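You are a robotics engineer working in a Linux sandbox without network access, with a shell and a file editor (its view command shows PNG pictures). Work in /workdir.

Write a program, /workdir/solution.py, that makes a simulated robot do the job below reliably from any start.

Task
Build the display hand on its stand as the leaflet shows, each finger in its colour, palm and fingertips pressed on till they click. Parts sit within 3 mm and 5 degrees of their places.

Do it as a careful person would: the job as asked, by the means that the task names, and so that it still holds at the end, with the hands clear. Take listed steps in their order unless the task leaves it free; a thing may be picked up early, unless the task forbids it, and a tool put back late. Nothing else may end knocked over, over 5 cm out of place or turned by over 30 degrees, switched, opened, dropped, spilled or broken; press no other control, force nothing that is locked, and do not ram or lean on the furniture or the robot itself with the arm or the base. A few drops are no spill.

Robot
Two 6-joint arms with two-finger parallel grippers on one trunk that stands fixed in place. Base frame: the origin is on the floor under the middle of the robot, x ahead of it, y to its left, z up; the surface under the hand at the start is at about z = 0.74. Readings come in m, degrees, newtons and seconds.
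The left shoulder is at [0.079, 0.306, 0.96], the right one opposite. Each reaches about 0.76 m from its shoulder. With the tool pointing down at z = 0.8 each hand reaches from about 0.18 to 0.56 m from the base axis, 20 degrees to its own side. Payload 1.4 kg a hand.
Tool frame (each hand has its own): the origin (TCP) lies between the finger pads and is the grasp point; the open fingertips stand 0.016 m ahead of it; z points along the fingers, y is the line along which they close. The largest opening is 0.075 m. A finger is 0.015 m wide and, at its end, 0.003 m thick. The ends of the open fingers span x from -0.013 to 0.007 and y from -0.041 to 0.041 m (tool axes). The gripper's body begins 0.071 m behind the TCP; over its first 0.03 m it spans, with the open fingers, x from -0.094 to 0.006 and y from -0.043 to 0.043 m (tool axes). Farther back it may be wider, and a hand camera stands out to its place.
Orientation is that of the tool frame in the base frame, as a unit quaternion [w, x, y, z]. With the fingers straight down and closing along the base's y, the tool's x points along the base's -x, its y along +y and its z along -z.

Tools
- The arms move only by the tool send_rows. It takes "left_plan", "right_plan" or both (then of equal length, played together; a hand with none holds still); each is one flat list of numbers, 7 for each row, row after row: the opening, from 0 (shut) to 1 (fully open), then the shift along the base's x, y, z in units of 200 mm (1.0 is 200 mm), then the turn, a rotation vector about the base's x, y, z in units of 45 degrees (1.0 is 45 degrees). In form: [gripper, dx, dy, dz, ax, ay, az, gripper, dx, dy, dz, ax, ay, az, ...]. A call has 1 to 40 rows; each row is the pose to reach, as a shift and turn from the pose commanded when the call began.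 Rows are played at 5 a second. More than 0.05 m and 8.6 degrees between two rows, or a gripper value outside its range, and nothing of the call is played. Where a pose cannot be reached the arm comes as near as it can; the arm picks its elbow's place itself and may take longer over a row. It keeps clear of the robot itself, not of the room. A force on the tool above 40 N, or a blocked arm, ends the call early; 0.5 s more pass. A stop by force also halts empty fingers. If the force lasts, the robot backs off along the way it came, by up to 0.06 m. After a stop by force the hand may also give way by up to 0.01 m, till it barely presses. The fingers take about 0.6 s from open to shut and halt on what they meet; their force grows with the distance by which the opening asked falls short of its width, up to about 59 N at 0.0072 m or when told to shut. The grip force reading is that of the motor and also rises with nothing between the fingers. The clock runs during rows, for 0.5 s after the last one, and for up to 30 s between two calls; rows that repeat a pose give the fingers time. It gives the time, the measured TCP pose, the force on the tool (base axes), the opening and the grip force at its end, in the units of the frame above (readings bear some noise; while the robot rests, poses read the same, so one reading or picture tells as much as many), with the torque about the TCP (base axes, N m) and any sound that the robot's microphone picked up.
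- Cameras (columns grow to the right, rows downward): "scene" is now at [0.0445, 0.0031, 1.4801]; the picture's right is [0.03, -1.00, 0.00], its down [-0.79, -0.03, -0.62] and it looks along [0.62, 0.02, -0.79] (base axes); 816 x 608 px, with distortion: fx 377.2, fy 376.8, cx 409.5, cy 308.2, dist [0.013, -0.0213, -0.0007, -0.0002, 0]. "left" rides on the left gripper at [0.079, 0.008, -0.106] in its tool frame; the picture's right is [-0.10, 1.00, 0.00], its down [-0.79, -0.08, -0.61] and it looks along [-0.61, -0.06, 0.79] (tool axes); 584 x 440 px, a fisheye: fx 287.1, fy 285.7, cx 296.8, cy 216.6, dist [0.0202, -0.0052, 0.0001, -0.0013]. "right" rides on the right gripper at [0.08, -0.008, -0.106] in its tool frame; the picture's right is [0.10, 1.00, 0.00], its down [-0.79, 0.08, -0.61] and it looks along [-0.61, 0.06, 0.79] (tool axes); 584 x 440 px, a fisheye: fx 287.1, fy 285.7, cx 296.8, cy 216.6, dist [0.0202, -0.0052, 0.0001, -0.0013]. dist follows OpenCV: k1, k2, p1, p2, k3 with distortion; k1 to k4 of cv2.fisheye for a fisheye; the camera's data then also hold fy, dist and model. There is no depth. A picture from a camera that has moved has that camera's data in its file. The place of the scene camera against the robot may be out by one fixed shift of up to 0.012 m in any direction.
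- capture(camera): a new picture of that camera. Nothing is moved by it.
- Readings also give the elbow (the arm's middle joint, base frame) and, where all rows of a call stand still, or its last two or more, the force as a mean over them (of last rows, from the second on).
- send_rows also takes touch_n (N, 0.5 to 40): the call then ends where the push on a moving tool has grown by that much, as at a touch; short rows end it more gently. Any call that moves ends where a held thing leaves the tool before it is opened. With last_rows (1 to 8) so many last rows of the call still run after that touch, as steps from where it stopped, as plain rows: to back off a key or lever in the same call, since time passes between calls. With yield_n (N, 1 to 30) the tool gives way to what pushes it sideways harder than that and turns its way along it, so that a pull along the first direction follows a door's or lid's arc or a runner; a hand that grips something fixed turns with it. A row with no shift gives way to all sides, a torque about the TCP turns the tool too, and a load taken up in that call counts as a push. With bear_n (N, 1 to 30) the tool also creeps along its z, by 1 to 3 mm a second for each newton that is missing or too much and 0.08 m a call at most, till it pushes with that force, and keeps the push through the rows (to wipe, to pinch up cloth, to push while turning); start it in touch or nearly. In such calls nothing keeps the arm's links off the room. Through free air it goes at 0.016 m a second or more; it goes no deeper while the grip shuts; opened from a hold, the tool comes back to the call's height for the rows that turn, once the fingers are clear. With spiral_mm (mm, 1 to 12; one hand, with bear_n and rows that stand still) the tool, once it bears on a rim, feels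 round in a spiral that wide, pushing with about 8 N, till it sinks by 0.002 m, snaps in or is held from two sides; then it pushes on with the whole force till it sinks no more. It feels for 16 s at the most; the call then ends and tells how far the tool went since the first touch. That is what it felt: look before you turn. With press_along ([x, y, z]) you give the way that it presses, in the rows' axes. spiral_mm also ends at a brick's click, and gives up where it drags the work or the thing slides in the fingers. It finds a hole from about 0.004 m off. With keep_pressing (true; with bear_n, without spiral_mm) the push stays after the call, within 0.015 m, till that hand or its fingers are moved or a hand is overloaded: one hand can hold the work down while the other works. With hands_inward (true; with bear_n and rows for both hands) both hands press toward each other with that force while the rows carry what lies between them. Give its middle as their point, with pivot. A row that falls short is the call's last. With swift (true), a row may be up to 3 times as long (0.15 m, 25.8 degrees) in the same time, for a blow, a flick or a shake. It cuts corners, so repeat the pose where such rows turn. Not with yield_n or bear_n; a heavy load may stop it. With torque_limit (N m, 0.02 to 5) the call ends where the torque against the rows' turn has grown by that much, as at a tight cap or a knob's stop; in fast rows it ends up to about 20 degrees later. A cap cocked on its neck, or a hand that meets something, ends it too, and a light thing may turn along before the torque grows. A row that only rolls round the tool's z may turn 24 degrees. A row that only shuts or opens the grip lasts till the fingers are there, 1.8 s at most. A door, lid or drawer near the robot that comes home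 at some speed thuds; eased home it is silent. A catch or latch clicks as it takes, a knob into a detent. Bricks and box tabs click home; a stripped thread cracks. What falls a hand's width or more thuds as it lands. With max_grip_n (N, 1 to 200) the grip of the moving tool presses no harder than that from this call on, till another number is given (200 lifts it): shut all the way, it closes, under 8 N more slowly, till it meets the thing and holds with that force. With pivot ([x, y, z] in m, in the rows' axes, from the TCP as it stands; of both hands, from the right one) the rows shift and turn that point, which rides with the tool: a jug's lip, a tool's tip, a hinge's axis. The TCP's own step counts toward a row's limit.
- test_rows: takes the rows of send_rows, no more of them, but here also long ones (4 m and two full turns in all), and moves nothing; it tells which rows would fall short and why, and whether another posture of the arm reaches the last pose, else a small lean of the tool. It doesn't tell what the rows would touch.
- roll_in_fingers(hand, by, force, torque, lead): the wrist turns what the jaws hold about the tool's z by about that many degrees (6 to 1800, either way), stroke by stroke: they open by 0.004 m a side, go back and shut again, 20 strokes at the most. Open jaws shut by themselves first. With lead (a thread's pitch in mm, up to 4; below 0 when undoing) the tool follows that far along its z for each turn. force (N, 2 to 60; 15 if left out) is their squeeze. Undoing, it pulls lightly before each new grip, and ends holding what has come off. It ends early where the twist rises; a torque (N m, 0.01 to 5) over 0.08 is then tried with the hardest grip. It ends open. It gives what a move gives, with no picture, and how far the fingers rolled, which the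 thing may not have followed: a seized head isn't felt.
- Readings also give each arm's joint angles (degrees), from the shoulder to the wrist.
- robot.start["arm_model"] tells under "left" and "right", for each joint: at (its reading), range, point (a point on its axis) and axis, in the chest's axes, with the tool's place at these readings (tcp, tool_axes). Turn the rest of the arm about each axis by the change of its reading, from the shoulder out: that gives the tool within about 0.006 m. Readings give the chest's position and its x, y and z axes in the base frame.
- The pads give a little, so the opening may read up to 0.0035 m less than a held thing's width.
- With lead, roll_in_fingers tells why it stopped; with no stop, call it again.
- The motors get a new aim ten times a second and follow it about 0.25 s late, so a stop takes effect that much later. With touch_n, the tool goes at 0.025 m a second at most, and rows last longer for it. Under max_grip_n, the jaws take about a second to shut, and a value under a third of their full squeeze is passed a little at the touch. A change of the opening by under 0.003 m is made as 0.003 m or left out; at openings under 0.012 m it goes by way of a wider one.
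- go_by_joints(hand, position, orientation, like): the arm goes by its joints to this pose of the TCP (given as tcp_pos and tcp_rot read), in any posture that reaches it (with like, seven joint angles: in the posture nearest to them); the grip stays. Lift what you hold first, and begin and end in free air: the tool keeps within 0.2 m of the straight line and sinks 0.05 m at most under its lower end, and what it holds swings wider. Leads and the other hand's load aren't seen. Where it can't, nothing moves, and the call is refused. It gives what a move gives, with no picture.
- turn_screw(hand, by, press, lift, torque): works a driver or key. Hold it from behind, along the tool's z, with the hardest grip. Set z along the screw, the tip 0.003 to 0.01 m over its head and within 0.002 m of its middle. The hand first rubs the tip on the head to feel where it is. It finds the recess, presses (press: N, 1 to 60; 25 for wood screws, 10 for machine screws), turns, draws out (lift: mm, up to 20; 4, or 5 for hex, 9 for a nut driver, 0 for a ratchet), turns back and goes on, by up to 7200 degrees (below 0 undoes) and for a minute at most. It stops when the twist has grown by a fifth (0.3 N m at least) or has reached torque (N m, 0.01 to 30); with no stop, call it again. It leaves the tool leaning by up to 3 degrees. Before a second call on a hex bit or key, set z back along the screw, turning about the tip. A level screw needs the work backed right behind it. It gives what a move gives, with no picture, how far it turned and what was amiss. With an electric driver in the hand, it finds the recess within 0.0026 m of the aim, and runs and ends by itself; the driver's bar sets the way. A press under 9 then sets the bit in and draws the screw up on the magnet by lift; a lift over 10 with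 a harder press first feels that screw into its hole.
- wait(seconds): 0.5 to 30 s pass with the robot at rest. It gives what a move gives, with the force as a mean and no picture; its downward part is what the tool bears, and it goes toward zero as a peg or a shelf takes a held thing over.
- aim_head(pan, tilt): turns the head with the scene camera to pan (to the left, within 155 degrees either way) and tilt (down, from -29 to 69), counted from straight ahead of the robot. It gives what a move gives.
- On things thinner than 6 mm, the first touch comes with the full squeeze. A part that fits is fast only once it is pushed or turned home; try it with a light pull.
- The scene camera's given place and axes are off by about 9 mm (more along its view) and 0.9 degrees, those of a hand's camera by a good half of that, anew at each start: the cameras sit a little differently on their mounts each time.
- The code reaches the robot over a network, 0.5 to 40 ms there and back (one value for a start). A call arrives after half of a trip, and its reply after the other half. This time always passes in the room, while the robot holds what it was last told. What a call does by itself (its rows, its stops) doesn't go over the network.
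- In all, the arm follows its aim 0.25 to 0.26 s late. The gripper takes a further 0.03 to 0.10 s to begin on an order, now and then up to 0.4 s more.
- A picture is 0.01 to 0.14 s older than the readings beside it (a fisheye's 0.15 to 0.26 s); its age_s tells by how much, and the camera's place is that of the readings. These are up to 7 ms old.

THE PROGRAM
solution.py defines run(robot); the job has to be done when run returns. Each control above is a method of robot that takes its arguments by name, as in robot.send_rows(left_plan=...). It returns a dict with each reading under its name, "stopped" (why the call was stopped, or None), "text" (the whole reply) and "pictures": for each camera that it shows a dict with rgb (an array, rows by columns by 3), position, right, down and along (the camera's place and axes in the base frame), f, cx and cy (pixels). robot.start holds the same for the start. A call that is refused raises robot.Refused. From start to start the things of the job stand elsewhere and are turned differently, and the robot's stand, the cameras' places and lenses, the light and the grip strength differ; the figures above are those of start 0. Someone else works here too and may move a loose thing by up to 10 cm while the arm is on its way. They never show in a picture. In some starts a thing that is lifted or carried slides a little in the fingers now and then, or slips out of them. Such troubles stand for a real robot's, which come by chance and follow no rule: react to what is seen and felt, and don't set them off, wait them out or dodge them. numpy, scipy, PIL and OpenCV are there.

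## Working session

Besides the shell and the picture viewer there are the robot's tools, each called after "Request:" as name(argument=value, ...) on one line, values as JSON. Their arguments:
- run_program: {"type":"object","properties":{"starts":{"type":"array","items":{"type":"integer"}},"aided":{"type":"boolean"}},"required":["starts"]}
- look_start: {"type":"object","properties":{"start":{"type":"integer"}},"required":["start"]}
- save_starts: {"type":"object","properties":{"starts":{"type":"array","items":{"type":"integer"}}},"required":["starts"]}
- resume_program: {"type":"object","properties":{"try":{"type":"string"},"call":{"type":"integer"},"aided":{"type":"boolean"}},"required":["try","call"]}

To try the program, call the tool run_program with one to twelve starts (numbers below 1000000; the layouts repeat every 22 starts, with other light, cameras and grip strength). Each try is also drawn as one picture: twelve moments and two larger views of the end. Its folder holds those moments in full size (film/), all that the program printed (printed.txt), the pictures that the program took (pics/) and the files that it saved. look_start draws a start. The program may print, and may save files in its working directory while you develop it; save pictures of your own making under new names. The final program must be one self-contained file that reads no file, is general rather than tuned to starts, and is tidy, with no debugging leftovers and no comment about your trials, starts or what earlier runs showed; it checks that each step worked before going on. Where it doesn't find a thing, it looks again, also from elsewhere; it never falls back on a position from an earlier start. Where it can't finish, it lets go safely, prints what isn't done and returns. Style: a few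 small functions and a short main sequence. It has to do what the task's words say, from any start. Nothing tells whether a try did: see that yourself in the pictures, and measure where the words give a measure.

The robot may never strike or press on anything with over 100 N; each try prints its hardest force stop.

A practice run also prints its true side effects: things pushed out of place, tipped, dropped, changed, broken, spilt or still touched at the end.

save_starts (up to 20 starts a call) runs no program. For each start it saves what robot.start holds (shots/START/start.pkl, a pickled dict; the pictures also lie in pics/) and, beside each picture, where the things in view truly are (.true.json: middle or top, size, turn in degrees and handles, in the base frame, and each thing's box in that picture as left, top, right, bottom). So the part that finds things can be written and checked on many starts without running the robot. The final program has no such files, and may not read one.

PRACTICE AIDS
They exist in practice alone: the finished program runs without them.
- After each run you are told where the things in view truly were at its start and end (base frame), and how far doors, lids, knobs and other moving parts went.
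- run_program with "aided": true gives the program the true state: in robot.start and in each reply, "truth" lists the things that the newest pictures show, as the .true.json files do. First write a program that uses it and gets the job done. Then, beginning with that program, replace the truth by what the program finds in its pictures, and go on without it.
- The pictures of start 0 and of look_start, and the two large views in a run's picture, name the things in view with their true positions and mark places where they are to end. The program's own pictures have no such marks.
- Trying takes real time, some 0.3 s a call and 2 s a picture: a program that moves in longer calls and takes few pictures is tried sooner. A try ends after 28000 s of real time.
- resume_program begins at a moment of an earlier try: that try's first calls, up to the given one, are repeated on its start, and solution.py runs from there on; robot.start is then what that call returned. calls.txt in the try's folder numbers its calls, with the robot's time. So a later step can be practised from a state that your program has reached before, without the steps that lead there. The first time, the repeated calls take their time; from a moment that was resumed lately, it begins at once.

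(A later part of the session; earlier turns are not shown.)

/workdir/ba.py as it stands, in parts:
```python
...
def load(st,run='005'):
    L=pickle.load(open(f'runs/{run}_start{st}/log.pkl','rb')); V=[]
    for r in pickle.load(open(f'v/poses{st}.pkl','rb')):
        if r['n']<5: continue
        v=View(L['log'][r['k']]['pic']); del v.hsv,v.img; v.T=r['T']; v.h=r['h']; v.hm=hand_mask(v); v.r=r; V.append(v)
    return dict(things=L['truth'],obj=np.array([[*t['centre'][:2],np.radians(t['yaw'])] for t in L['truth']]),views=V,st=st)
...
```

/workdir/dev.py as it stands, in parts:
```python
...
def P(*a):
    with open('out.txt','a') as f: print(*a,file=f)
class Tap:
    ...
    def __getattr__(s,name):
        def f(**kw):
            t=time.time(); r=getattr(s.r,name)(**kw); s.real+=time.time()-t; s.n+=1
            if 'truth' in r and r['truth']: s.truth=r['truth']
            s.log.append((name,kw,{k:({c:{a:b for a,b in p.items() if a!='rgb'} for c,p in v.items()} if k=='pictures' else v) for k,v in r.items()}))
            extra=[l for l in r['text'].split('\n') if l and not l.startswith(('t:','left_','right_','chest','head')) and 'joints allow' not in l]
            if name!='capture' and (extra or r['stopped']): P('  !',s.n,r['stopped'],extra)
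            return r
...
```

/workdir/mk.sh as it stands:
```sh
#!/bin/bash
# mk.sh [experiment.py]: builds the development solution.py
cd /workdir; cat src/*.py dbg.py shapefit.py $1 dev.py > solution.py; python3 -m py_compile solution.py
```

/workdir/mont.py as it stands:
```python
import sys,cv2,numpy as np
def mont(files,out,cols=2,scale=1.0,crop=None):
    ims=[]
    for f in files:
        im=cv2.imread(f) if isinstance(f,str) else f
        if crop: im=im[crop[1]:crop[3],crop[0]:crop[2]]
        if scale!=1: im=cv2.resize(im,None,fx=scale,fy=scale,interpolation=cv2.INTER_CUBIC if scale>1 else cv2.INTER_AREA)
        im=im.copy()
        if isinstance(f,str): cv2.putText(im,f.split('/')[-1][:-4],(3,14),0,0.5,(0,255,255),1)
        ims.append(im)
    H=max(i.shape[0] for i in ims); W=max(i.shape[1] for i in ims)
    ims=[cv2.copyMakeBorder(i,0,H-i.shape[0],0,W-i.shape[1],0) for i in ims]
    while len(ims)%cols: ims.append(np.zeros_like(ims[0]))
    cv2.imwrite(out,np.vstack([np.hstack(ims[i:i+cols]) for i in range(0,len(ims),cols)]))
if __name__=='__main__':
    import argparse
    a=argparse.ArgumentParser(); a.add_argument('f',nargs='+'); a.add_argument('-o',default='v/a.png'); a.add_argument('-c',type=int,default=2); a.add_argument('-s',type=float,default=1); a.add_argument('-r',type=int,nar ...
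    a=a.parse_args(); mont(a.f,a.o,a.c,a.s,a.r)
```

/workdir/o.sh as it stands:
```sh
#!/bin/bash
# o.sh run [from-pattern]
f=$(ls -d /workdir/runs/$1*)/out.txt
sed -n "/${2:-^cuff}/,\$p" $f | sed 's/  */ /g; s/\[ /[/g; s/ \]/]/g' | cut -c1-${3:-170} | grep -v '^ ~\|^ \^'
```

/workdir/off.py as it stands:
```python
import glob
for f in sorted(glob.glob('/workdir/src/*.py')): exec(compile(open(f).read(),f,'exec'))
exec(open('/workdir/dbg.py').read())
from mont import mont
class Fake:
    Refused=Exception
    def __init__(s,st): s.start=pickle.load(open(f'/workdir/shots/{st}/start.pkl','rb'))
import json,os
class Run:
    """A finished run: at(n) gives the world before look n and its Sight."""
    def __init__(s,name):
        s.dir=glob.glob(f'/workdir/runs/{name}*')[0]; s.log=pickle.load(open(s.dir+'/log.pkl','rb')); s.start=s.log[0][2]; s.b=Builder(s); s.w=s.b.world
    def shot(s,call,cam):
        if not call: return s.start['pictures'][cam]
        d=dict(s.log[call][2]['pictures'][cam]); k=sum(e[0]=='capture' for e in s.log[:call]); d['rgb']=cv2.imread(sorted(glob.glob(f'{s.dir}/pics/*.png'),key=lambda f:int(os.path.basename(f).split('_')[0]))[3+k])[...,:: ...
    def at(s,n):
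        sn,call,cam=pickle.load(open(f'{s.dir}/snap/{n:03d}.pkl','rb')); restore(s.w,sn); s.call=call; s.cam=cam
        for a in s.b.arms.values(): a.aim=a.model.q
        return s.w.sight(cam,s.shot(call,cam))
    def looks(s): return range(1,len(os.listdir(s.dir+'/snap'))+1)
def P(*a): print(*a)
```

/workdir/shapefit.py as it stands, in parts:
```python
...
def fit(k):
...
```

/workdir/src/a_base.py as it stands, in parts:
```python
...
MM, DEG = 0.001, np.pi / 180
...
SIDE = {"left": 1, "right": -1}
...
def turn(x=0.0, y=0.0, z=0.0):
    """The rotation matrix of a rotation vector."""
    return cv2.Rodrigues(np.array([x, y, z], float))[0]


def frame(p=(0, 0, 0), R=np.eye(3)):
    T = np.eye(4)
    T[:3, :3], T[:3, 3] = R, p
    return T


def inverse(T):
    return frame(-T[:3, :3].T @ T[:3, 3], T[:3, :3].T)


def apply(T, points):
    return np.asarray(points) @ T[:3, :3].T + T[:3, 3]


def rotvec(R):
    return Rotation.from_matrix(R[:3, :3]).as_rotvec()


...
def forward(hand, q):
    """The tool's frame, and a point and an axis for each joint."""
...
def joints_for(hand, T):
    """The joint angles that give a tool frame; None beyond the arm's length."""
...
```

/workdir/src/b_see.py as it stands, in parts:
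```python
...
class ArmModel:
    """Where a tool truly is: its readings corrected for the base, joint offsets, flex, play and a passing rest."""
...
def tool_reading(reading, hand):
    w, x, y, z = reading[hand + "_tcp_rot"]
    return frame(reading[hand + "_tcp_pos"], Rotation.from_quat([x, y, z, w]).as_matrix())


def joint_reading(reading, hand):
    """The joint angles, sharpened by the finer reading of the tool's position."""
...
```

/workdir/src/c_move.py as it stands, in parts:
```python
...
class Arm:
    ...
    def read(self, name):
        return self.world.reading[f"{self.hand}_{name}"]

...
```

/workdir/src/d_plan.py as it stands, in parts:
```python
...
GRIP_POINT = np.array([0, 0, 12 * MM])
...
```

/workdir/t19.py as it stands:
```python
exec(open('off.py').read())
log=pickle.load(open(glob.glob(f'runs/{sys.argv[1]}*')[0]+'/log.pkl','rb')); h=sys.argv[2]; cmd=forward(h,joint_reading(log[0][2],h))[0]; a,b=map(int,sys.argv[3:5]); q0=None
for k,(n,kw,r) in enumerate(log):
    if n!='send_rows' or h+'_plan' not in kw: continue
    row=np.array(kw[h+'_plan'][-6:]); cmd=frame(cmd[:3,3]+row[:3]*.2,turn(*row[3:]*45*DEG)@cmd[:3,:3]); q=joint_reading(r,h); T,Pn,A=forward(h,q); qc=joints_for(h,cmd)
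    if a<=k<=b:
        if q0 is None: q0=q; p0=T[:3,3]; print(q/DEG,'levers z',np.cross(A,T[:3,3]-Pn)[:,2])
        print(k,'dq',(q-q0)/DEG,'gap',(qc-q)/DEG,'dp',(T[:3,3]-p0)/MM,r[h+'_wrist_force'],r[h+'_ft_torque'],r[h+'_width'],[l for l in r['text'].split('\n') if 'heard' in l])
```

View /workdir/runs/017_start2/film.png

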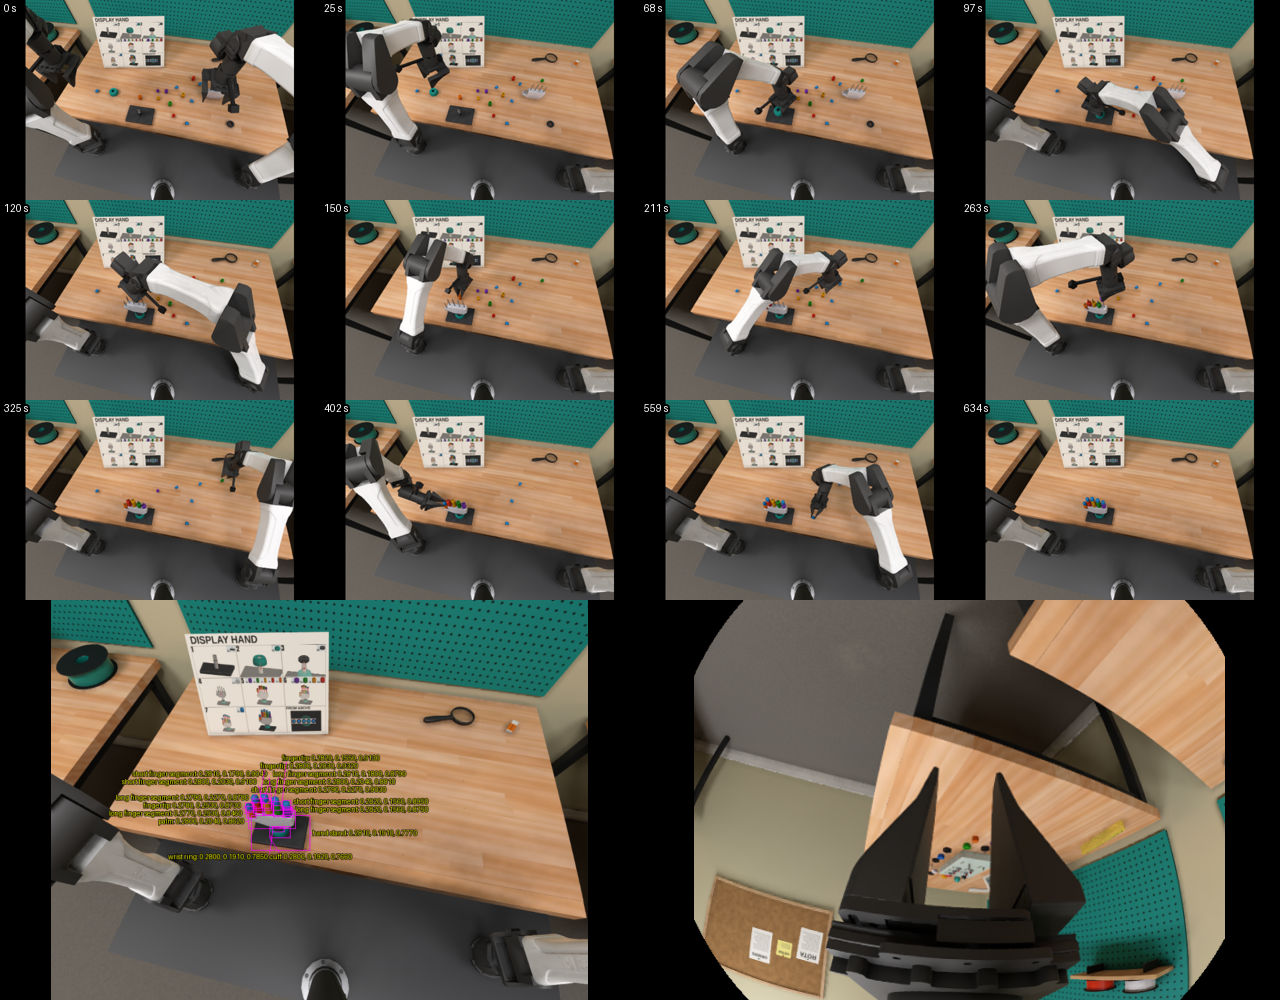

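```bash
cd /workdir && export OMP_NUM_THREADS=1; sed -i "s/('t:','left_','right_','chest','head')/('t:','left_','right_','chest','head','stops so','stopped in')/" dev.py; ./o.sh 017_start0 '^MOVE fingertip.*seat 36' 200 | grep -v 'None .*stops' | head -24; python3 t19.py 017_start0 right 344 351; ./o.sh 017_start1 '^MOVE fingertip' 200 | grep -v 'None .*stops' | grep -v look | head -20; python3 t19.py 017_start1 right 343 349
```

```text
MOVE fingertip 4 r80 seat 36 cost 0.4 0.7 h 0 from [0.35 -0.19] call 329
 look 100 call 332 r 5 min 0.57 d 0.7 0.18
 look 101 call 334 r 3 min 0.77 d 2.2 0.44
 took width 0.0158
 look 102 call 340 r 10 min 0.53 d 1.4 0.21 held 0.53 d[-0.24 0.07 -1.45] [0.06 0.84 -0.03]
 look 103 call 342 r 9 min 0.61 d 0.4 0.07 held 0.61 d[0.21 -0.04 -0.46] [0.06 0.3 -0.1]
 look 104 call 344 r 11 min 0.45 d 0.7 0.12 held 0.55 d[0.12 -0.03 -0.24] [0.03 0.27 0.05]
 look 105 call 346 r 10 min 0.55 d 0.2 0.03 held 0.55 d[0.09 -0.02 -0.14] [0.05 0.1 -0.]
 dip [0.47 -0.24 -1.53]
 press from [0.47 -0.24 9.47]
 ! 350 stopped in row 5 (right hand): the arm was blocked; the commanded pose is now the measured one ['stops so far: 1', 'stopped in row 5 (right hand): the arm was blocked; the commanded pose is now
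 click False force [-2.3, -0.6, 1.4]
 MISS (0, 0) [0.12 -0.55 5.72] [-1.1, 0.0, -1.0]
 look 106 call 353 r 11 min 0.56 d 0.5 0.08 held 0.60 d[0.06 -0.01 -0.14] [0.02 0.42 -0.01]
 look 107 call 356 r 11 min 0.47 d 0.1 0.06 held 0.47 d[0.06 -0. -0.09] [-0.09 0.21 0.09]
 dip [-0.1 -0.17 -1.91]
 press from [-0.1 -0.17 9.09]
 ! 360 stopped in row 5 (right hand): the arm was blocked; the commanded pose is now the measured one ['stops so far: 2', 'stopped in row 5 (right hand): the arm was blocked; the commanded pose is now
 click False force [0.2, -1.3, 1.6]
 MISS (0, 0) [-0.34 -0.36 5.12] [1.4, 0.2, -1.7]
 look 108 call 363 r 10 min 0.57 d 0.8 0.14 held 0.57 d[0.04 -0.01 -0.1] [0.02 0.27 -0.01]
 look 109 call 365 r 10 min 0.53 d 0.5 0.10 held 0.58 d[0.06 -0.01 -0.12] [-0.01 0.17 0.02]
 dip [-0.17 0.55 -1.47]
 press from [-0.17 0.55 9.53]
[ 23.24  15.06 141.31 -56.38 -12.91   1.3 ] levers z [ 0.   -0.45 -0.38 -0.22 -0.01  0.  ]
345 dq [0. 0. 0. 0. 0. 0.] gap [ 0.15  0.35 -0.06 -0.02  0.1   0.34] dp [0. 0. 0.] [-1.6, -0.7, -0.1] [-0.01, -0.01, 0.01] 0.0158 []
347 dq [-0.    1.74 -0.01 -0.22 -0.    0.2 ] gap [ 0.16  0.66 -0.07  0.2   0.23  0.04] dp [ -0.75  -0.17 -12.65] [-1.7, -1.5, 2.7] [-0.06, 0.06, 0.01] 0.0158 []
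348 dq [ 0.1   1.9   0.21 -0.1   0.3   0.1 ] gap [0.09 1.62 1.38 5.87 0.3  0.14] dp [ -1.89  -0.79 -15.8 ] [1.7, 1.4, 4.3] [0.03, 0.04, 0.02] 0.0158 []
349 dq [ 0.16  2.18  0.3  -0.11  0.61  0.1 ] gap [0.05 2.66 2.45 9.89 0.11 0.13] dp [ -2.19  -1.36 -18.52] [2.6, 0.6, 6.9] [0.05, -0.01, 0.0] 0.0158 []
350 dq [ 0.24  2.79  0.63 -2.49  0.72  0.2 ] gap [-0.02  3.36  3.27 16.29  0.13  0.01] dp [ -0.97  -0.33 -16.11] [-2.3, -0.6, 1.4] [0.01, 0.02, 0.03] 0.0158 []
351 dq [ 0.05  2.57  0.43 -1.73  0.52  0.19] gap [ 0.06  3.08  3.11 16.71  0.   -0.13] dp [ -0.57  -1.2  -16.11] [-1.1, 0.0, -1.0] [0.08, -0.09, -0.01] 0.0158 []
MOVE fingertip 1 l70 seat -62 cost 0.7 0.6 h 0 from [0.27 0.33] call 303
 took width 0.0166
 dip [0.27 0.43 -1.63]
 press from [0.27 0.43 9.37]
 ! 322 stopped in row 4 (left hand): the arm was blocked; the commanded pose is now the measured one ['heard: snap', 'stops so far: 1', 'stopped in row 4 (left hand): the arm was blocked; the commande
 click True force [-0.6, 0.7, 0.3]
 in (0, 0) [-0.06 0.57 0.11] [1.9, -1.0, -0.8]
 SEATED fingertip 1 [-0.13 0.08 0.48] call 326
 true fingertip 1 [504. 120. 874.] yaw 119.0 tilt 3 z [862. 885.] | est-true [5.94 9.32 0.44] tilt 0.6
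MOVE fingertip 3 r80 seat 36 cost 0.5 0.7 h 0 from [0.47 -0.37] call 326
 took width 0.0166
 dip [0.37 0.82 -0.91]
 press from [0.37 0.82 10.09]
 ! 348 stopped in row 5 (right hand): the arm was blocked; the commanded pose is now the measured one ['stops so far: 2', 'stopped in row 5 (right hand): the arm was blocked; the commanded pose is now
 click False force [-0.4, -0.4, 0.6]
 MISS (0, 0) [-0.2 0.02 9.2] [0.8, 0.8, -0.2]
 dip [0.05 0.96 -1.69]
 press from [0.05 0.96 9.31]
 ! 357 stopped in row 5 (right hand): the arm was blocked; the commanded pose is now the measured one ['stops so far: 3', 'stopped in row 5 (right hand): the arm was blocked; the commanded pose is now
 click False force [-0.7, -2.0, 1.8]
[ 33.86  24.71 129.07 -54.8  -11.09   2.8 ] levers z [ 0.   -0.5  -0.39 -0.23 -0.01  0.  ]
343 dq [0. 0. 0. 0. 0. 0.] gap [-0.09  1.07 -0.3  -0.64  0.19  0.1 ] dp [0. 0. 0.] [0.4, 0.0, 1.3] [-0.02, 0.0, -0.01] 0.0166 []
345 dq [ 0.13  0.63  0.11 -0.59  0.09  0.  ] gap [-0.2   1.35 -0.25  0.33  0.02  0.04] dp [-0.6   0.68 -3.88] [2.6, 0.0, -0.2] [0.01, 0.03, 0.0] 0.0166 []
346 dq [ 0.14  0.82  0.31 -0.69 -0.01 -0.2 ] gap [-0.05  1.82  1.65  6.63  0.18  0.14] dp [-1.59  0.37 -6.49] [3.1, 2.9, 1.8] [0.08, -0.16, 0.0] 0.0166 []
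347 dq [ 0.25  1.08  0.82 -1.6   0.28 -0.19] gap [-0.14  3.11  2.32 11.68 -0.05  0.14] dp [-2.74 -0.2  -8.62] [5.5, 4.0, 6.6] [0.07, -0.1, 0.02] 0.0166 []
348 dq [ 0.3   1.1   0.81 -4.2   0.7  -0.1 ] gap [-0.18  4.64  3.51 18.42 -0.41  0.04] dp [0.71 1.31 1.6 ] [-0.4, -0.4, 0.6] [0.03, -0.02, 0.01] 0.0166 []
349 dq [ 0.13  1.1   0.69 -2.4   0.29 -0.3 ] gap [-0.08  4.84  2.83 18.48 -0.29  0.15] dp [-0.5  -0.22 -4.7 ] [0.8, 0.8, -0.2] [0.04, -0.07, -0.06] 0.0166 []
```

```bash
cd /workdir && export OMP_NUM_THREADS=1; ./o.sh 017_start2 '^MOVE fingertip' 330 | grep -v 'look\|true'| head -40; python3 t19.py 017_start2 left 338 346;  ./o.sh 017_start3 'look 1 ' 200 | head -50
```

```text
MOVE fingertip 1 l-60 seat -62 cost 0.7 0.5 h 0 from [0.51 0.01] call 279
 took width 0.0165
 dip [2.82 -0.59 -1.77]
 press from [2.82 -0.59 9.23]
 ! 298 None ['heard: snap']
 click True force [0.7, -1.5, 13.5]
 in (0, 0) [1.69 -0.47 -0.24] [0.2, -0.9, 0.3]
 SEATED fingertip 1 [0.26 -0.15 2.51] call 302
MOVE fingertip 3 l-50 seat 36 cost 1.0 0.5 h 0 from [0.39 0.5] call 302
 took width 0.0164
 dip [0.52 0.77 -1.2]
 press from [0.52 0.77 9.8]
 ! 321 None ['heard: snap']
 click True force [1.5, -0.8, 14.1]
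 in (0, 0) [-0.35 0.93 1.67] [0.5, 2.5, -1.7]
 SEATED fingertip 3 [-0.01 -0.02 0.92] call 325
MOVE fingertip 2 l80 seat -36 cost 1.1 1.7 h 0 from [0.29 -0.08] call 325
 took width 0.0165
 dip [0.68 -0.38 0.08]
 press from [0.68 -0.38 11.08]
 ! 345 None ["left hand out of reach, approached as far as the arm can: row 2 (row 2: the arm would meet the robot's body; short by 0.009 m and 2.0 degrees)"]
 click False force [0.5, 0.2, 8.0]
 MISS (0, 0) [-0.79 -1.31 5.57] [2.2, -1.9, 4.3]
 dip [-0.34 -0.54 -4.45]
 press from [-0.34 -0.54 6.55]
 ! 354 None ["left hand out of reach, approached as far as the arm can: row 3 (row 3: the arm would meet the robot's body; short by 0.007 m and 2.0 degrees)"]
 click False force [0.0, 1.2, 10.5]
 MISS (0, 0) [-0.6 -1.14 4.37] [-1.3, -0.4, 9.2]
 dip [-0.67 -0.54 -5.72]
 press from [-0.67 -0.54 5.28]
 ! 361 None ["left hand out of reach, approached as far as the arm can: row 2 (row 2: the arm would meet the robot's body; short by 0.01 m and 2.0 degrees)"]
 click False force [0.6, 2.4, 8.1]
 MISS (0, 1.2) [-0.7 -0.75 4.69] [-0.6, 1.3, 9.7]
 dip [0.47 -0.87 -4.75]
 press from [0.47 -0.87 6.25]
 ! 380 None ['heard: snap']
 click True force [-3.9, 5.2, 11.5]
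 in (0, -1.2) [0.48 -0.03 1.52] [-3.7, 4.3, 6.9]
 OVERVIEW []
 SEATED fingertip 2 [0.02 0.03 0.47] call 386
[ 26.65 -26.69 159.08  21.18  78.76  60.61] levers z [-0.   -0.15 -0.27 -0.04  0.14 -0.  ]
339 dq [0. 0. 0. 0. 0. 0.] gap [-0.02 -0.09  0.53 -1.88 -0.11 -0.95] dp [0. 0. 0.] [-0.5, -0.9, 0.2] [-0.03, 0.06, -0.01] 0.0165 []
340 dq [ 0.16 -0.19  0.14  0.32  0.   -0.9 ] gap [-0.29 -0.06  0.4  -2.09 -0.08 -1.53] dp [-1.59 -0.35 -0.37] [-1.2, -2.8, -1.6] [0.03, 0.02, -0.01] 0.0165 []
342 dq [ 0.05  2.9   0.21 -0.6   0.62 -1.7 ] gap [-0.16  1.08  0.4  -1.   -0.64 -0.52] dp [-2.14 -1.9  -6.29] [-3.0, 0.7, 3.0] [0.1, 0.01, -0.04] 0.0165 []
343 dq [-0.16  2.41  0.73 -0.99 -0.08 -1.8 ] gap [-0.08  0.77  1.1   0.3  -3.37 -0.46] dp [-3.23 -2.19 -8.79] [0.7, 0.4, 4.0] [-0.07, -0.02, 0.0] 0.0165 []
344 dq [-0.14  2.53  0.88 -0.88 -0.51 -1.21] gap [-0.11  1.14  1.66  1.15 -5.66 -0.85] dp [ -3.58  -1.64 -10.94] [1.6, 0.1, 6.6] [-0.09, -0.08, 0.0] 0.0165 []
345 dq [-0.18  2.69  1.01 -1.28 -0.55 -1.41] gap [-0.09  1.46  2.26  2.48 -8.33 -0.48] dp [ -3.5   -1.68 -11.74] [0.5, 0.2, 8.0] [-0.07, -0.03, 0.0] 0.0165 []
346 dq [-0.06  2.92  0.72 -0.6  -0.5  -1.1 ] gap [-0.01  1.44  1.99  2.66 -7.77 -0.44] dp [ -3.58  -1.38 -11.44] [2.2, -1.9, 4.3] [-0.13, -0.12, -0.04] 0.0165 []
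 look 1 call 0 s 14 min 0.68 d 0.0 0.00 lost ['stand', 'long green segment', 'long purple segment', 'short purple segment']
 look 2 call 3 s 18 min 0.61 d 0.0 0.00
 look 3 call 5 l 11 min 0.77 d 10.5 2.43
 look 4 call 7 l 10 min 0.76 d 3.7 0.86
 look 5 call 9 l 5 min 0.82 d 3.2 0.24
 look 6 call 11 l 8 min 0.85 d 1.0 0.48
 look 7 call 14 r 9 min 0.93 d 5.5 3.74
 look 8 call 16 r 9 min 0.84 d 4.6 0.42
 look 9 call 18 r 2 min 0.93 d 2.8 0.42
 look 10 call 20 r 6 min 0.87 d 0.9 0.29
MOVE cuff l0 seat 0 cost 0.1 0.1 h 0 from [0.26 0.24] call 20
 look 11 call 23 l 6 min 0.77 d 2.0 0.36
 look 12 call 25 l 5 min 0.49 d 0.3 0.15
 took width 0.0517
 look 13 call 29 l 11 min 0.85 d 1.2 0.04 held 0.86 d[-0.3 -0.27 -0.37] [-0.36 0.38 -0.17]
 look 14 call 31 l 11 min 0.74 d 0.5 0.10 held 0.84 d[0.05 -0. -0.02] [-0.11 0.29 -0.41]
 look 15 call 33 l 10 min 0.85 d 0.2 0.05 held 0.85 d[-0.04 0. 0.04] [-0.02 -0.12 -0.42]
 dip [-0.88 0.41 -5.71]
 in (0, 0) [-1.07 0.52 0.13] [-0.8, 0.7, 0.3]
 look 16 call 39 l 11 min 0.84 d 0.4 0.07
 SEATED cuff [0.01 0.45 1.08] call 39
 true cuff [433. 187. 766.] yaw -27.0 tilt 0 z [754. 778.] | est-true [1.65 6.51 1.24] tilt 0.2
MOVE wrist ring l0 seat 0 cost 0.2 0.2 h 0 from [0.35 -0.09] call 39
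 look 17 call 41 l 9 min 0.62 d 1.4 0.44
 look 18 call 43 l 9 min 0.59 d 1.8 0.20
 took width 0.0369
 look 19 call 51 l 11 min 0.72 d 0.8 0.15 held 0.91 d[-0.32 -0.39 -0.81] [0.57 0.32 -0.13]
 look 20 call 53 l 11 min 0.77 d 0.4 0.09 held 0.88 d[-0.02 -0.03 0.04] [-0.09 -0.25 0.18]
 look 21 call 55 l 11 min 0.66 d 0.4 0.08 held 0.84 d[0.04 -0.01 -0.03] [0.04 0.05 0.12]
 dip [-1.19 -0.06 -3.71]
 in (0, 0) [-0.19 0.18 -0.13] [1.2, 0.8, 1.2]
 look 22 call 61 l 11 min 0.56 d 0.4 0.05
 SEATED wrist ring [0.19 -0.06 -0.47] call 61
 true wrist ring [433. 188. 785.] yaw 31.0 tilt 0 z [778. 792.] | est-true [1.47 5.84 -0.29] tilt 0.0
MOVE palm l80 seat 0 cost 1.3 1.1 h 0 from [0.76 0.12] call 61
 look 23 call 63 l 0 min 0.00 d 0.0 0.00
 look 24 call 65 l 0 min 0.00 d 0.0 0.00
 NOT TAKEN width 0.0
 NOW palm [0.76 0.12 0.77] [0. 0. 1.] 
 true palm [478. -182. 809.] yaw -123.0 tilt 0 z [740. 879.] | est-true [295.04 302.53 -0.] tilt 0.0
MOVE palm l80 seat 0 cost 1.3 1.1 h 0 from [0.76 0.12] call 69
Traceback (most recent call last):
 File "solution.py", line 1663, in run
 try: _run(tap); P('END',[t.name for t in W[0].loose()])
 File "solution.py", line 1479, in run
 builder.do_step(seats)
 File "solution.py", line 1457, in do_step
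 filled = self.advance(seats)
 File "solution.py", line 1450, in advance
 self.carry(move, seat if any(move.put.place is goal for goal in goals) else None)
```

```bash
cd /workdir && python3 mont.py runs/017_start3/see/{001,002,007,008,009,023}.jpg -c 3 -s 0.6 -o v/a.png; python3 - <<'E'
import pickle
log=pickle.load(open('/workdir/runs/017_start0/log.pkl','rb')); print(log[350][2]['text'][:1500]); print(len(log[350][1]['right_plan'])/7)
E
```

```text
t: 493.4
left_tcp_pos: [0.1336, 0.5766, 1.0205]
left_tcp_rot: [0.136, -0.599, 0.782, 0.104]
left_wrist_force: [-0.1, 0.1, 0.1]
left_ft_torque: [-0.04, 0.03, 0.01]
left_width: 0.0214
left_finger_force: 0.1
left_joint angles: [-75.1, -4.9, 0.0, 99.9, 65.3, 89.9, -0.1]
left_elbow: [0.0589, 0.297, 1.223]
right_tcp_pos: [0.4725, -0.0813, 0.9142]
right_tcp_rot: [0.601, -0.212, 0.74, 0.217]
right_wrist_force: [-2.3, -0.6, 1.4]
right_ft_torque: [0.01, 0.02, 0.03]
right_width: 0.0158
right_finger_force: 58.6
right_joint angles: [23.5, 17.8, 0.0, 141.9, -58.9, 77.8, 1.5]
right_elbow: [0.152, -0.2601, 1.211]
right joints allow a turn about the tool's z of: [110.0, -120.0]
chest position: [-0.0001, -0.0, 0.96]
chest axes: [[1.0, 0.0, 0.0001], [0.0, 1.0, 0.0001], [-0.0001, -0.0001, 1.0]]
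head pan, tilt: [2.0, 51.9]
stops so far: 1
stopped in row 5 (right hand): the arm was blocked; the commanded pose is now the measured one
5.0
```

View /workdir/v/a.png

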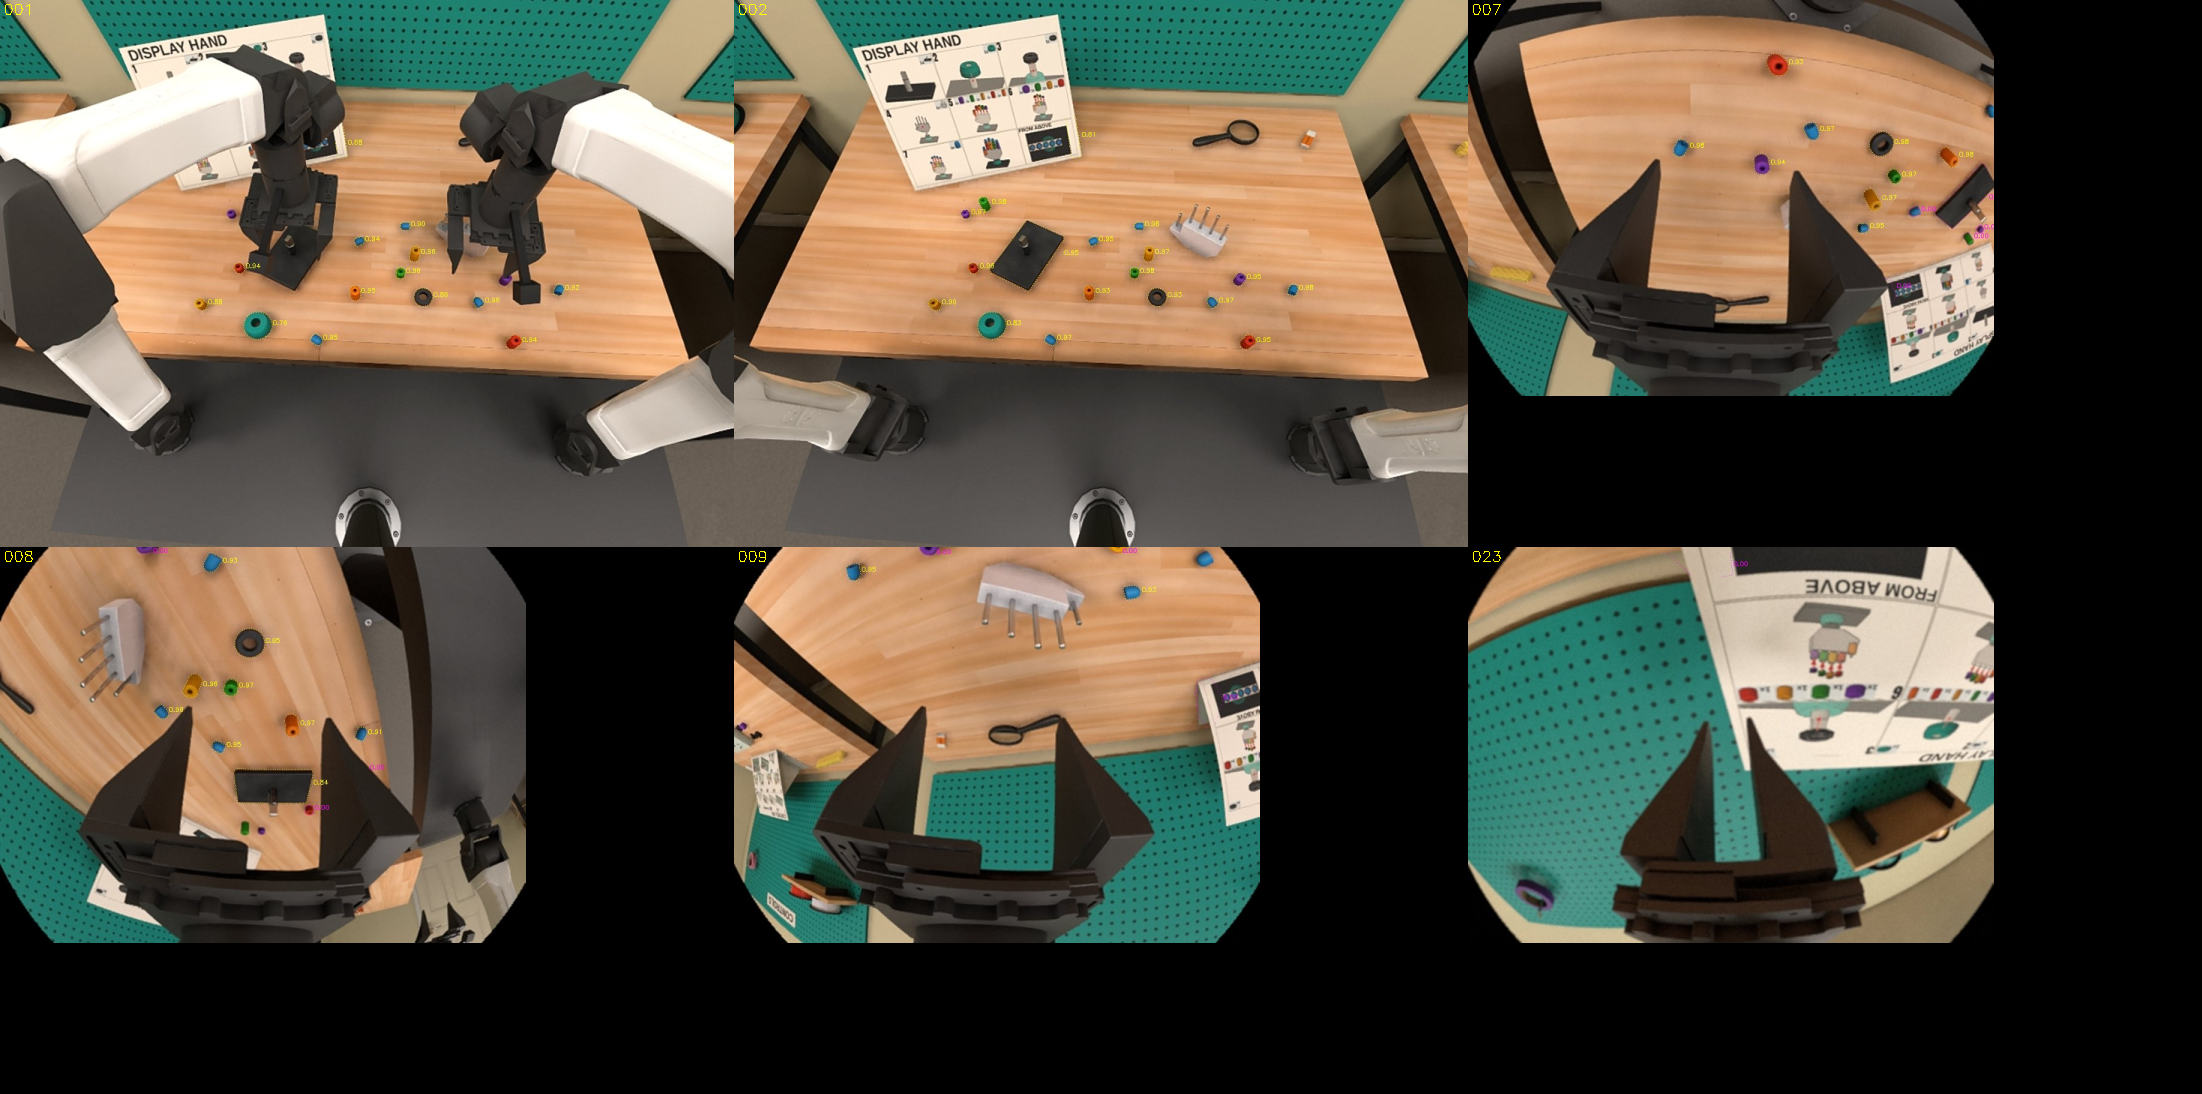

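```bash
cd /workdir && export OMP_NUM_THREADS=1; cat > t24.py <<'E'
exec(open('off.py').read())
rows=[]; fit=[]
for d in sorted(glob.glob('runs/01[4567]*')):
    if not os.path.exists(d+'/log.pkl'): continue
    log=pickle.load(open(d+'/log.pkl','rb'))
    for h in SIDE:
        cmd=tool_reading(log[0][2],h); prev=cmd; pq=None
        for k,(n,kw,r) in enumerate(log):
            if n!='send_rows' or h+'_plan' not in kw: continue
            row=np.array(kw[h+'_plan'][-6:]); cmd=frame(cmd[:3,3]+row[:3]*.2,turn(*row[3:]*45*DEG)@cmd[:3,:3]); T=tool_reading(r,h)
            blocked=bool(r['stopped']); M=prev if blocked or 'snap' in r['text'] else T; q=joint_reading(r,h); qc=joints_for(h,cmd)
            e=np.linalg.norm((cmd-M)[:3,3])
            if e>.07 and qc is not None: rows.append((e*1000,np.linalg.norm(rotvec(cmd@inverse(M)))/DEG,d[5:],k,blocked,'snap' in r['text'],(qc-joints_for(h,M))/DEG,len(kw[h+'_plan'])//7))
            if e>.02 and not blocked and 'short' not in r['text'] and qc is not None:
                _,Pn,A=forward(h,q); J=np.hstack([np.cross(A,T[:3,3]-Pn),A]); fit.append((qc-q,-J@np.r_[r[h+'_wrist_force'],r[h+'_ft_torque']]))
            if blocked or 'short' in r['text']: cmd=T
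            prev=T
for r in sorted(rows,key=lambda r:r[0]): print('%.0f mm %.1f deg'%r[:2],*r[2:])
G,Tq=np.array(fit).transpose(1,0,2)
for j in range(6):
    m=abs(G[:,j])>1*DEG
    if m.sum()>2: A=np.c_[G[m,j],np.sign(G[m,j])]; x=np.linalg.lstsq(A,Tq[m,j],rcond=None)[0]; print(j,m.sum(),x,(A@x-Tq[m,j]).std())
E
python3 t24.py | cut -c1-120 | awk 'NR<=40 || /^[0-5] /'; python3 - <<'E'
import pickle
print([round(min(pickle.load(open(f'/workdir/shots/{s}/start.pkl','rb'))[h+'_tcp_pos'][2] for h in('left','right')),3) for s in range(22)])
E
```

```text
73 mm 13.1 deg 015_start0 98 False False [ 0.    4.34  3.33  5.36 -3.15  0.61] 2
75 mm 13.5 deg 017_start0 324 False False [ 0.08  4.19  2.45  2.99 -9.37 -0.12] 4
76 mm 13.9 deg 016_start0 84 False False [-0.03  5.13  2.73  5.81 -3.53  0.57] 4
77 mm 13.7 deg 017_start0 117 False False [-0.02  4.84  3.28  5.46 -3.34  0.62] 4
77 mm 14.8 deg 017_start0 390 False False [-0.03  2.63  2.11  9.98  0.21  0.11] 5
78 mm 17.4 deg 016_start0 311 False False [-0.05  4.51  2.4  10.24  0.4  -0.23] 4
78 mm 14.3 deg 017_start0 368 False False [-0.04  2.4   2.93  8.93  0.16  0.17] 5
80 mm 15.0 deg 017_start0 349 False False [0.06 2.63 2.46 9.92 0.12 0.12] 5
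80 mm 15.0 deg 017_start0 408 False False [0.04 2.81 2.45 9.76 0.3  0.08] 5
80 mm 14.7 deg 017_start2 83 False False [-0.01  5.46  2.87  6.32 -0.23 -0.2 ] 4
81 mm 15.2 deg 016_start0 391 False False [-0.13  4.06  2.97  4.66 -9.76 -0.04] 4
81 mm 16.6 deg 017_start1 320 False False [-0.1   3.78  2.78  9.64 -3.46 -0.02] 4
81 mm 15.0 deg 017_start0 378 False False [-0.12  2.69  2.64  9.67  0.1   0.11] 5
82 mm 15.4 deg 017_start0 359 False False [-0.1   2.63  2.55 10.2   0.2   0.15] 5
83 mm 15.3 deg 017_start0 400 True False [-0.12  2.85  2.84  9.54  0.16  0.19] 5
90 mm 16.8 deg 017_start1 96 False True [-0.07  6.02  3.65  6.41 -5.41  0.3 ] 4
91 mm 15.6 deg 017_start1 357 True False [-0.02  3.25  3.23  9.06  0.25  0.22] 5
93 mm 17.0 deg 017_start1 347 False False [-0.14  3.17  2.41 11.4  -0.03  0.17] 5
93 mm 16.4 deg 017_start1 402 True False [-0.02  3.18  2.99 10.24  0.31  0.22] 5
94 mm 16.7 deg 017_start1 390 True False [-0.02  3.31  2.7  10.64  0.43  0.17] 5
94 mm 15.4 deg 016_start0 351 False False [-0.02  5.05  2.74  2.12 11.93 -0.16] 4
95 mm 16.8 deg 017_start1 408 True False [ 0.05  3.38  2.78 10.59  0.22  0.12] 5
95 mm 16.6 deg 017_start1 368 True False [ 0.11  3.35  3.09 10.13  0.38  0.16] 5
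95 mm 16.7 deg 017_start1 380 True False [ 0.04  3.37  2.94 10.35  0.3   0.05] 5
98 mm 17.9 deg 016_start0 85 False True [-0.01  6.56  3.72  7.33 -4.63  0.69] 4
98 mm 17.6 deg 017_start0 325 False True [  0.07   5.59   3.25   3.73 -12.23  -0.13] 4
99 mm 17.8 deg 017_start0 118 False True [-0.    6.27  4.29  7.03 -4.41  0.75] 4
100 mm 18.2 deg 015_start0 99 False True [ 0.02  6.02  4.64  7.37 -4.46  0.8 ] 2
100 mm 22.2 deg 016_start0 312 False True [-0.06  5.96  3.1  12.89  0.6  -0.23] 4
101 mm 18.4 deg 017_start2 84 False False [ 0.08  6.73  4.21  7.42 -0.15 -0.07] 4
104 mm 21.8 deg 017_start1 321 False False [-0.1   4.81  3.35 13.02 -4.63 -0.13] 4
106 mm 19.7 deg 016_start0 392 False True [ -0.15   5.5    3.84   5.87 -12.61  -0.02] 4
113 mm 21.3 deg 017_start0 391 True False [-0.02  3.95  3.26 14.04  0.3   0.09] 5
113 mm 20.8 deg 017_start0 369 True False [-0.03  3.66  4.12 12.96  0.28  0.16] 5
115 mm 21.5 deg 017_start0 350 True False [ 0.07  3.94  3.61 13.93  0.24  0.1 ] 5
115 mm 21.5 deg 017_start0 409 True False [ 0.05  4.18  3.55 13.8   0.39  0.09] 5
116 mm 21.5 deg 017_start0 379 True False [-0.11  4.04  3.75 13.72  0.19  0.11] 5
117 mm 21.9 deg 017_start0 360 True False [-0.09  3.99  3.66 14.23  0.31  0.15] 5
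121 mm 22.9 deg 015_start0 100 False False [ 0.18  7.82  4.72 10.07 -5.67  0.98] 2
121 mm 19.6 deg 016_start0 352 False True [-0.01  6.66  3.44  2.39 15.17 -0.03] 4
0 20 [-7.06  0.36] 0.18237188828946602
1 96 [42.46  0.55] 1.6151267477042346
2 96 [-11.38   2.89] 1.8182253546718916
3 103 [11.13 -0.32] 0.5628721115838224
4 72 [ 9.98 -0.25] 0.43571966222654324
5 30 [-0.02  0.01] 0.05175975325007856
[0.97, 0.97, 0.996, 0.97, 1.008, 0.97, 0.991, 0.97, 0.97, 0.97, 0.969, 0.971, 1.023, 0.97, 0.967, 0.967, 0.969, 0.969, 0.968, 0.968, 0.969, 0.968]
```

```bash
cd /workdir && cat > e4.py <<'E'
def EXPERIMENT(robot):
    h='right'; r=robot.start; q0=joint_reading(r,h); aim=q0+np.radians([.16,.66,-.07,.2,.23,.04]); T,Pn,A=forward(h,q0)
    lev=np.cross(A,apply(T,GRIP_POINT)-Pn)[:,2]; give=-(ArmModel.FLEX+1/np.array([80,80,80,10,10,10]))*lev
    def go(q,rest=0):
        nonlocal aim
        S,E=forward(h,aim)[0],forward(h,q)[0]; row=[0,*(E-S)[:3,3]/.2,*rotvec(E@inverse(S))/(45*DEG)]
        r=robot.send_rows(right_plan=[float(x) for x in row]*(1+rest)); aim=q; qq=joint_reading(r,h)
        P('dq',(qq-q0)/DEG,'gap',(q-qq)/DEG,'dp',(forward(h,qq)[0]-T)[:3,3]/MM,'err %.0f'%(np.linalg.norm((E-forward(h,qq)[0])[:3,3])/MM),r[h+'_wrist_force'],r[h+'_ft_torque'])
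        return r
    for f in range(3,25,3):
        r=go(q0+f*give)
        if r['stopped']: return
    for f in range(21,-1,-3):
        r=go(q0+f*give)
        if r['stopped']: return
    # self collision map, left arm
    h='left'; S=tool_reading(r,h); rng=np.random.default_rng(0); out=[]
    while len(out)<400:
        q=np.radians([rng.uniform(-70,70),rng.uniform(-45,30),rng.uniform(125,172),rng.uniform(-85,85),rng.uniform(-85,85),rng.uniform(-115,115)])
        E=forward(h,q)[0]
        if not(.75<E[2,3]<1.0 and E[0,3]>.17 and E[2,2]<.3): continue
        t=robot.r.test_rows(left_plan=[float(x) for x in [1,*(E-S)[:3,3]/.2,*rotvec(E@inverse(S))/(45*DEG)]])['text']; out.append((q,t))
    pickle.dump(out,open('self.pkl','wb'))
E
sed -i "s/_run(tap); P('END',\[t.name for t in W\[0\].loose()\])/_run(tap); P('END',W[0] and [t.name for t in W[0].loose()])/" dev.py; ./mk.sh e4.py
```

```text
(no output)
```

Request:
resume_program(try="017_start0", call=347)

```text
start 0: the program ran to its end; ended at 491 s after 3 calls; force stops 0; side effects: hand purple tip is still touched; picture: runs/018_start0/film.png
truly, at the start (base frame, m): hand stand middle [0.476, -0.042, 0.777], turned -95.0 degrees; cuff middle [0.325, 0.005, 0.752], turned -53.0 degrees; wrist ring middle [0.423, -0.303, 0.747], turned 41.0 degrees; long finger segment middle [0.346, -0.074, 0.757], turned 131.0 degrees; long finger segment middle [0.562, -0.266, 0.755], turned -97.0 degrees; short finger segment middle [0.488, -0.18, 0.749], turned 12.0 degrees; long finger segment middle [0.416, -0.158, 0.758], turned -103.0 degrees; short finger segment middle [0.46, 0.37, 0.751], turned -42.0 degrees; long finger segment middle [0.369, 0.114, 0.756], turned -92.0 degrees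; short finger segment middle [0.421, -0.418, 0.749], turned 13.0 degrees; long finger segment middle [0.366, -0.266, 0.752], turned -19.0 degrees; short finger segment middle [0.427, 0.234, 0.747], turned -82.0 degrees; palm middle [0.629, -0.149, 0.809], turned -69.0 degrees; fingertip middle [0.36, 0.375, 0.749], turned -177.0 degrees; fingertip middle [0.506, 0.138, 0.749], turned -61.0 degrees; fingertip middle [0.442, 0.131, 0.749], turned 160.0 degrees
truly, at the end (base frame, m): hand stand middle [0.476, -0.042, 0.777], turned -95.0 degrees; cuff middle [0.475, -0.043, 0.766], turned 27.0 degrees; wrist ring middle [0.475, -0.043, 0.785], turned 174.0 degrees; long finger segment middle [0.481, 0.02, 0.845], turned 122.0 degrees; long finger segment middle [0.479, -0.006, 0.878], turned -28.0 degrees; short finger segment middle [0.479, -0.006, 0.902], turned 69.0 degrees; long finger segment middle [0.477, -0.03, 0.88], turned -77.0 degrees; short finger segment middle [0.477, -0.03, 0.909], turned -91.0 degrees; long finger segment middle [0.475, -0.054, 0.879], turned -86.0 degrees; short finger segment middle [0.474, -0.054, 0.904], turned 84.0 degrees; long finger segment middle [0.472, -0.078, 0.875], turned 48.0 degrees; short finger segment middle [0.473, -0.078, 0.895], turned -87.0 degrees; palm middle [0.477, -0.029, 0.862], turned -95.0 degrees; fingertip middle [0.36, 0.375, 0.749], turned -177.0 degrees; fingertip middle [0.444, 0.076, 0.748], turned -15.0 degrees; fingertip middle [0.481, 0.019, 0.873], turned 85.0 degrees
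```

```bash
cd /workdir && cat runs/018*/out.txt | cut -c1-220
```

```text
dq [-0.16 -0.02  0.08  0.29 -0.08 -0.  ] gap [ 0.16  1.06  0.76  4.08  0.24 -0.05] dp [-0.32 -1.26 -1.42] err 31 [1.1, 0.9, 2.9] [-0.01, 0.03, -0.03]
dq [ 0.08  0.08  0.09  0.62  0.22 -0.1 ] gap [-0.08  2.    1.59  8.11  0.1  -0.  ] dp [-1.29 -0.63 -3.63] err 61 [1.7, 1.3, 3.6] [0.04, -0.13, 0.06]
  ! 3 stopped in row 1 (right hand): the arm was blocked; the commanded pose is now the measured one []
dq [ 0.07  0.18 -0.15  0.61  0.3  -0.  ] gap [-0.07  2.93  2.68 12.49  0.17 -0.16] dp [-0.03 -0.34 -2.82] err 95 [-0.1, -1.2, 0.8] [0.01, -0.03, 0.07]
END None
real 4 in calls 4 calls 3 looks 0
```

```bash
cd /workdir && cat > e4.py <<'E'
def EXPERIMENT(robot):
    h='right'; r=robot.start; qa=joint_reading(r,h); aim=qa+np.radians([.16,.66,-.07,.2,.23,.04]); t=r['t']
    def go(q,rest=0,show=True,**kw):
        nonlocal aim,t
        S,E=forward(h,aim)[0],forward(h,q)[0]; row=[0,*(E-S)[:3,3]/.2,*rotvec(E@inverse(S))/(45*DEG)]
        r=robot.r.send_rows(right_plan=[float(x) for x in row]*(1+rest),**kw); qq=joint_reading(r,h); aim=qq if r['stopped'] else q
        if show or r['stopped'] or 'heard' in r['text']: P('dt %.2f'%(r['t']-t),'gap',(q-qq)/DEG,'dp',(forward(h,qq)[0]-T)[:3,3]/MM,'err %.0f'%(np.linalg.norm((E-forward(h,qq)[0])[:3,3])/MM),r[h+'_wrist_force'],r[h+'_ft_torque'][1],'BLOCK' if r['stopped'] else '','SNAP' if 'heard' in r['text'] else '')
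        t=r['t']; return r
    T,Pn,A=forward(h,qa); lev=np.cross(A,apply(T,GRIP_POINT)-Pn)[:,2]
    for name,k,step,kw in(('fine',10,.5,{}),('stiff',25,1,{}),('swift',10,1,dict(swift=True))):
        P(name); give=-(ArmModel.FLEX+1/np.array([80,80,80,k,k,k]))*lev; q0=aim
        for n,f in enumerate(np.arange(step,25,step)):
            r=go(q0+f*give,show=n%3==2,**kw)
            if r['stopped']: break
        else:
            for f in range(21,-1,-3): go(q0+f*give,show=False)
        go(qa,show=False)
E
./mk.sh e4.py
```

```text
(no output)
```

Request:
resume_program(try="017_start0", call=347)

```text
start 0: the program ran to its end; ended at 520 s after 43 calls; force stops 0; side effects: hand purple tip is still touched; picture: runs/019_start0/film.png
truly, at the start (base frame, m): hand stand middle [0.476, -0.042, 0.777], turned -95.0 degrees; cuff middle [0.325, 0.005, 0.752], turned -53.0 degrees; wrist ring middle [0.423, -0.303, 0.747], turned 41.0 degrees; long finger segment middle [0.346, -0.074, 0.757], turned 131.0 degrees; long finger segment middle [0.562, -0.266, 0.755], turned -97.0 degrees; short finger segment middle [0.488, -0.18, 0.749], turned 12.0 degrees; long finger segment middle [0.416, -0.158, 0.758], turned -103.0 degrees; short finger segment middle [0.46, 0.37, 0.751], turned -42.0 degrees; long finger segment middle [0.369, 0.114, 0.756], turned -92.0 degrees; short finger segment middle [0.421, -0.418, 0.749], turned 13.0 degrees; long finger segment middle [0.366, -0.266, 0.752], turned -19.0 degrees; short finger segment middle [0.427, 0.234, 0.747], turned -82.0 degrees; palm middle [0.629, -0.149, 0.809], turned -69.0 degrees; fingertip middle [0.36, 0.375, 0.749], turned -177.0 degrees; fingertip middle [0.506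, 0.138, 0.749], turned -61.0 degrees; fingertip middle [0.442, 0.131, 0.749], turned 160.0 degrees
truly, at the end (base frame, m): hand stand middle [0.476, -0.042, 0.777], turned -95.0 degrees; cuff middle [0.475, -0.043, 0.766], turned 27.0 degrees; wrist ring middle [0.475, -0.043, 0.785], turned 174.0 degrees; long finger segment middle [0.481, 0.02, 0.846], turned 122.0 degrees; long finger segment middle [0.479, -0.006, 0.878], turned -28.0 degrees; short finger segment middle [0.479, -0.006, 0.903], turned 69.0 degrees; long finger segment middle [0.477, -0.03, 0.881], turned -77.0 degrees; short finger segment middle [0.477, -0.031, 0.91], turned -90.0 degrees; long finger segment middle [0.475, -0.054, 0.878], turned -86.0 degrees; short finger segment middle [0.475, -0.054, 0.904], turned 84.0 degrees; long finger segment middle [0.472, -0.078, 0.875], turned 48.0 degrees; short finger segment middle [0.473, -0.078, 0.895], turned -87.0 degrees; palm middle [0.477, -0.03, 0.862], turned -95.0 degrees; fingertip middle [0.36, 0.375, 0.749], turned -177.0 degrees; fingertip middle [0.444, 0.076, 0.748], turned -15.0 degrees; fingertip middle [0.481, 0.019, 0.873], turned 85.0 degrees
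```

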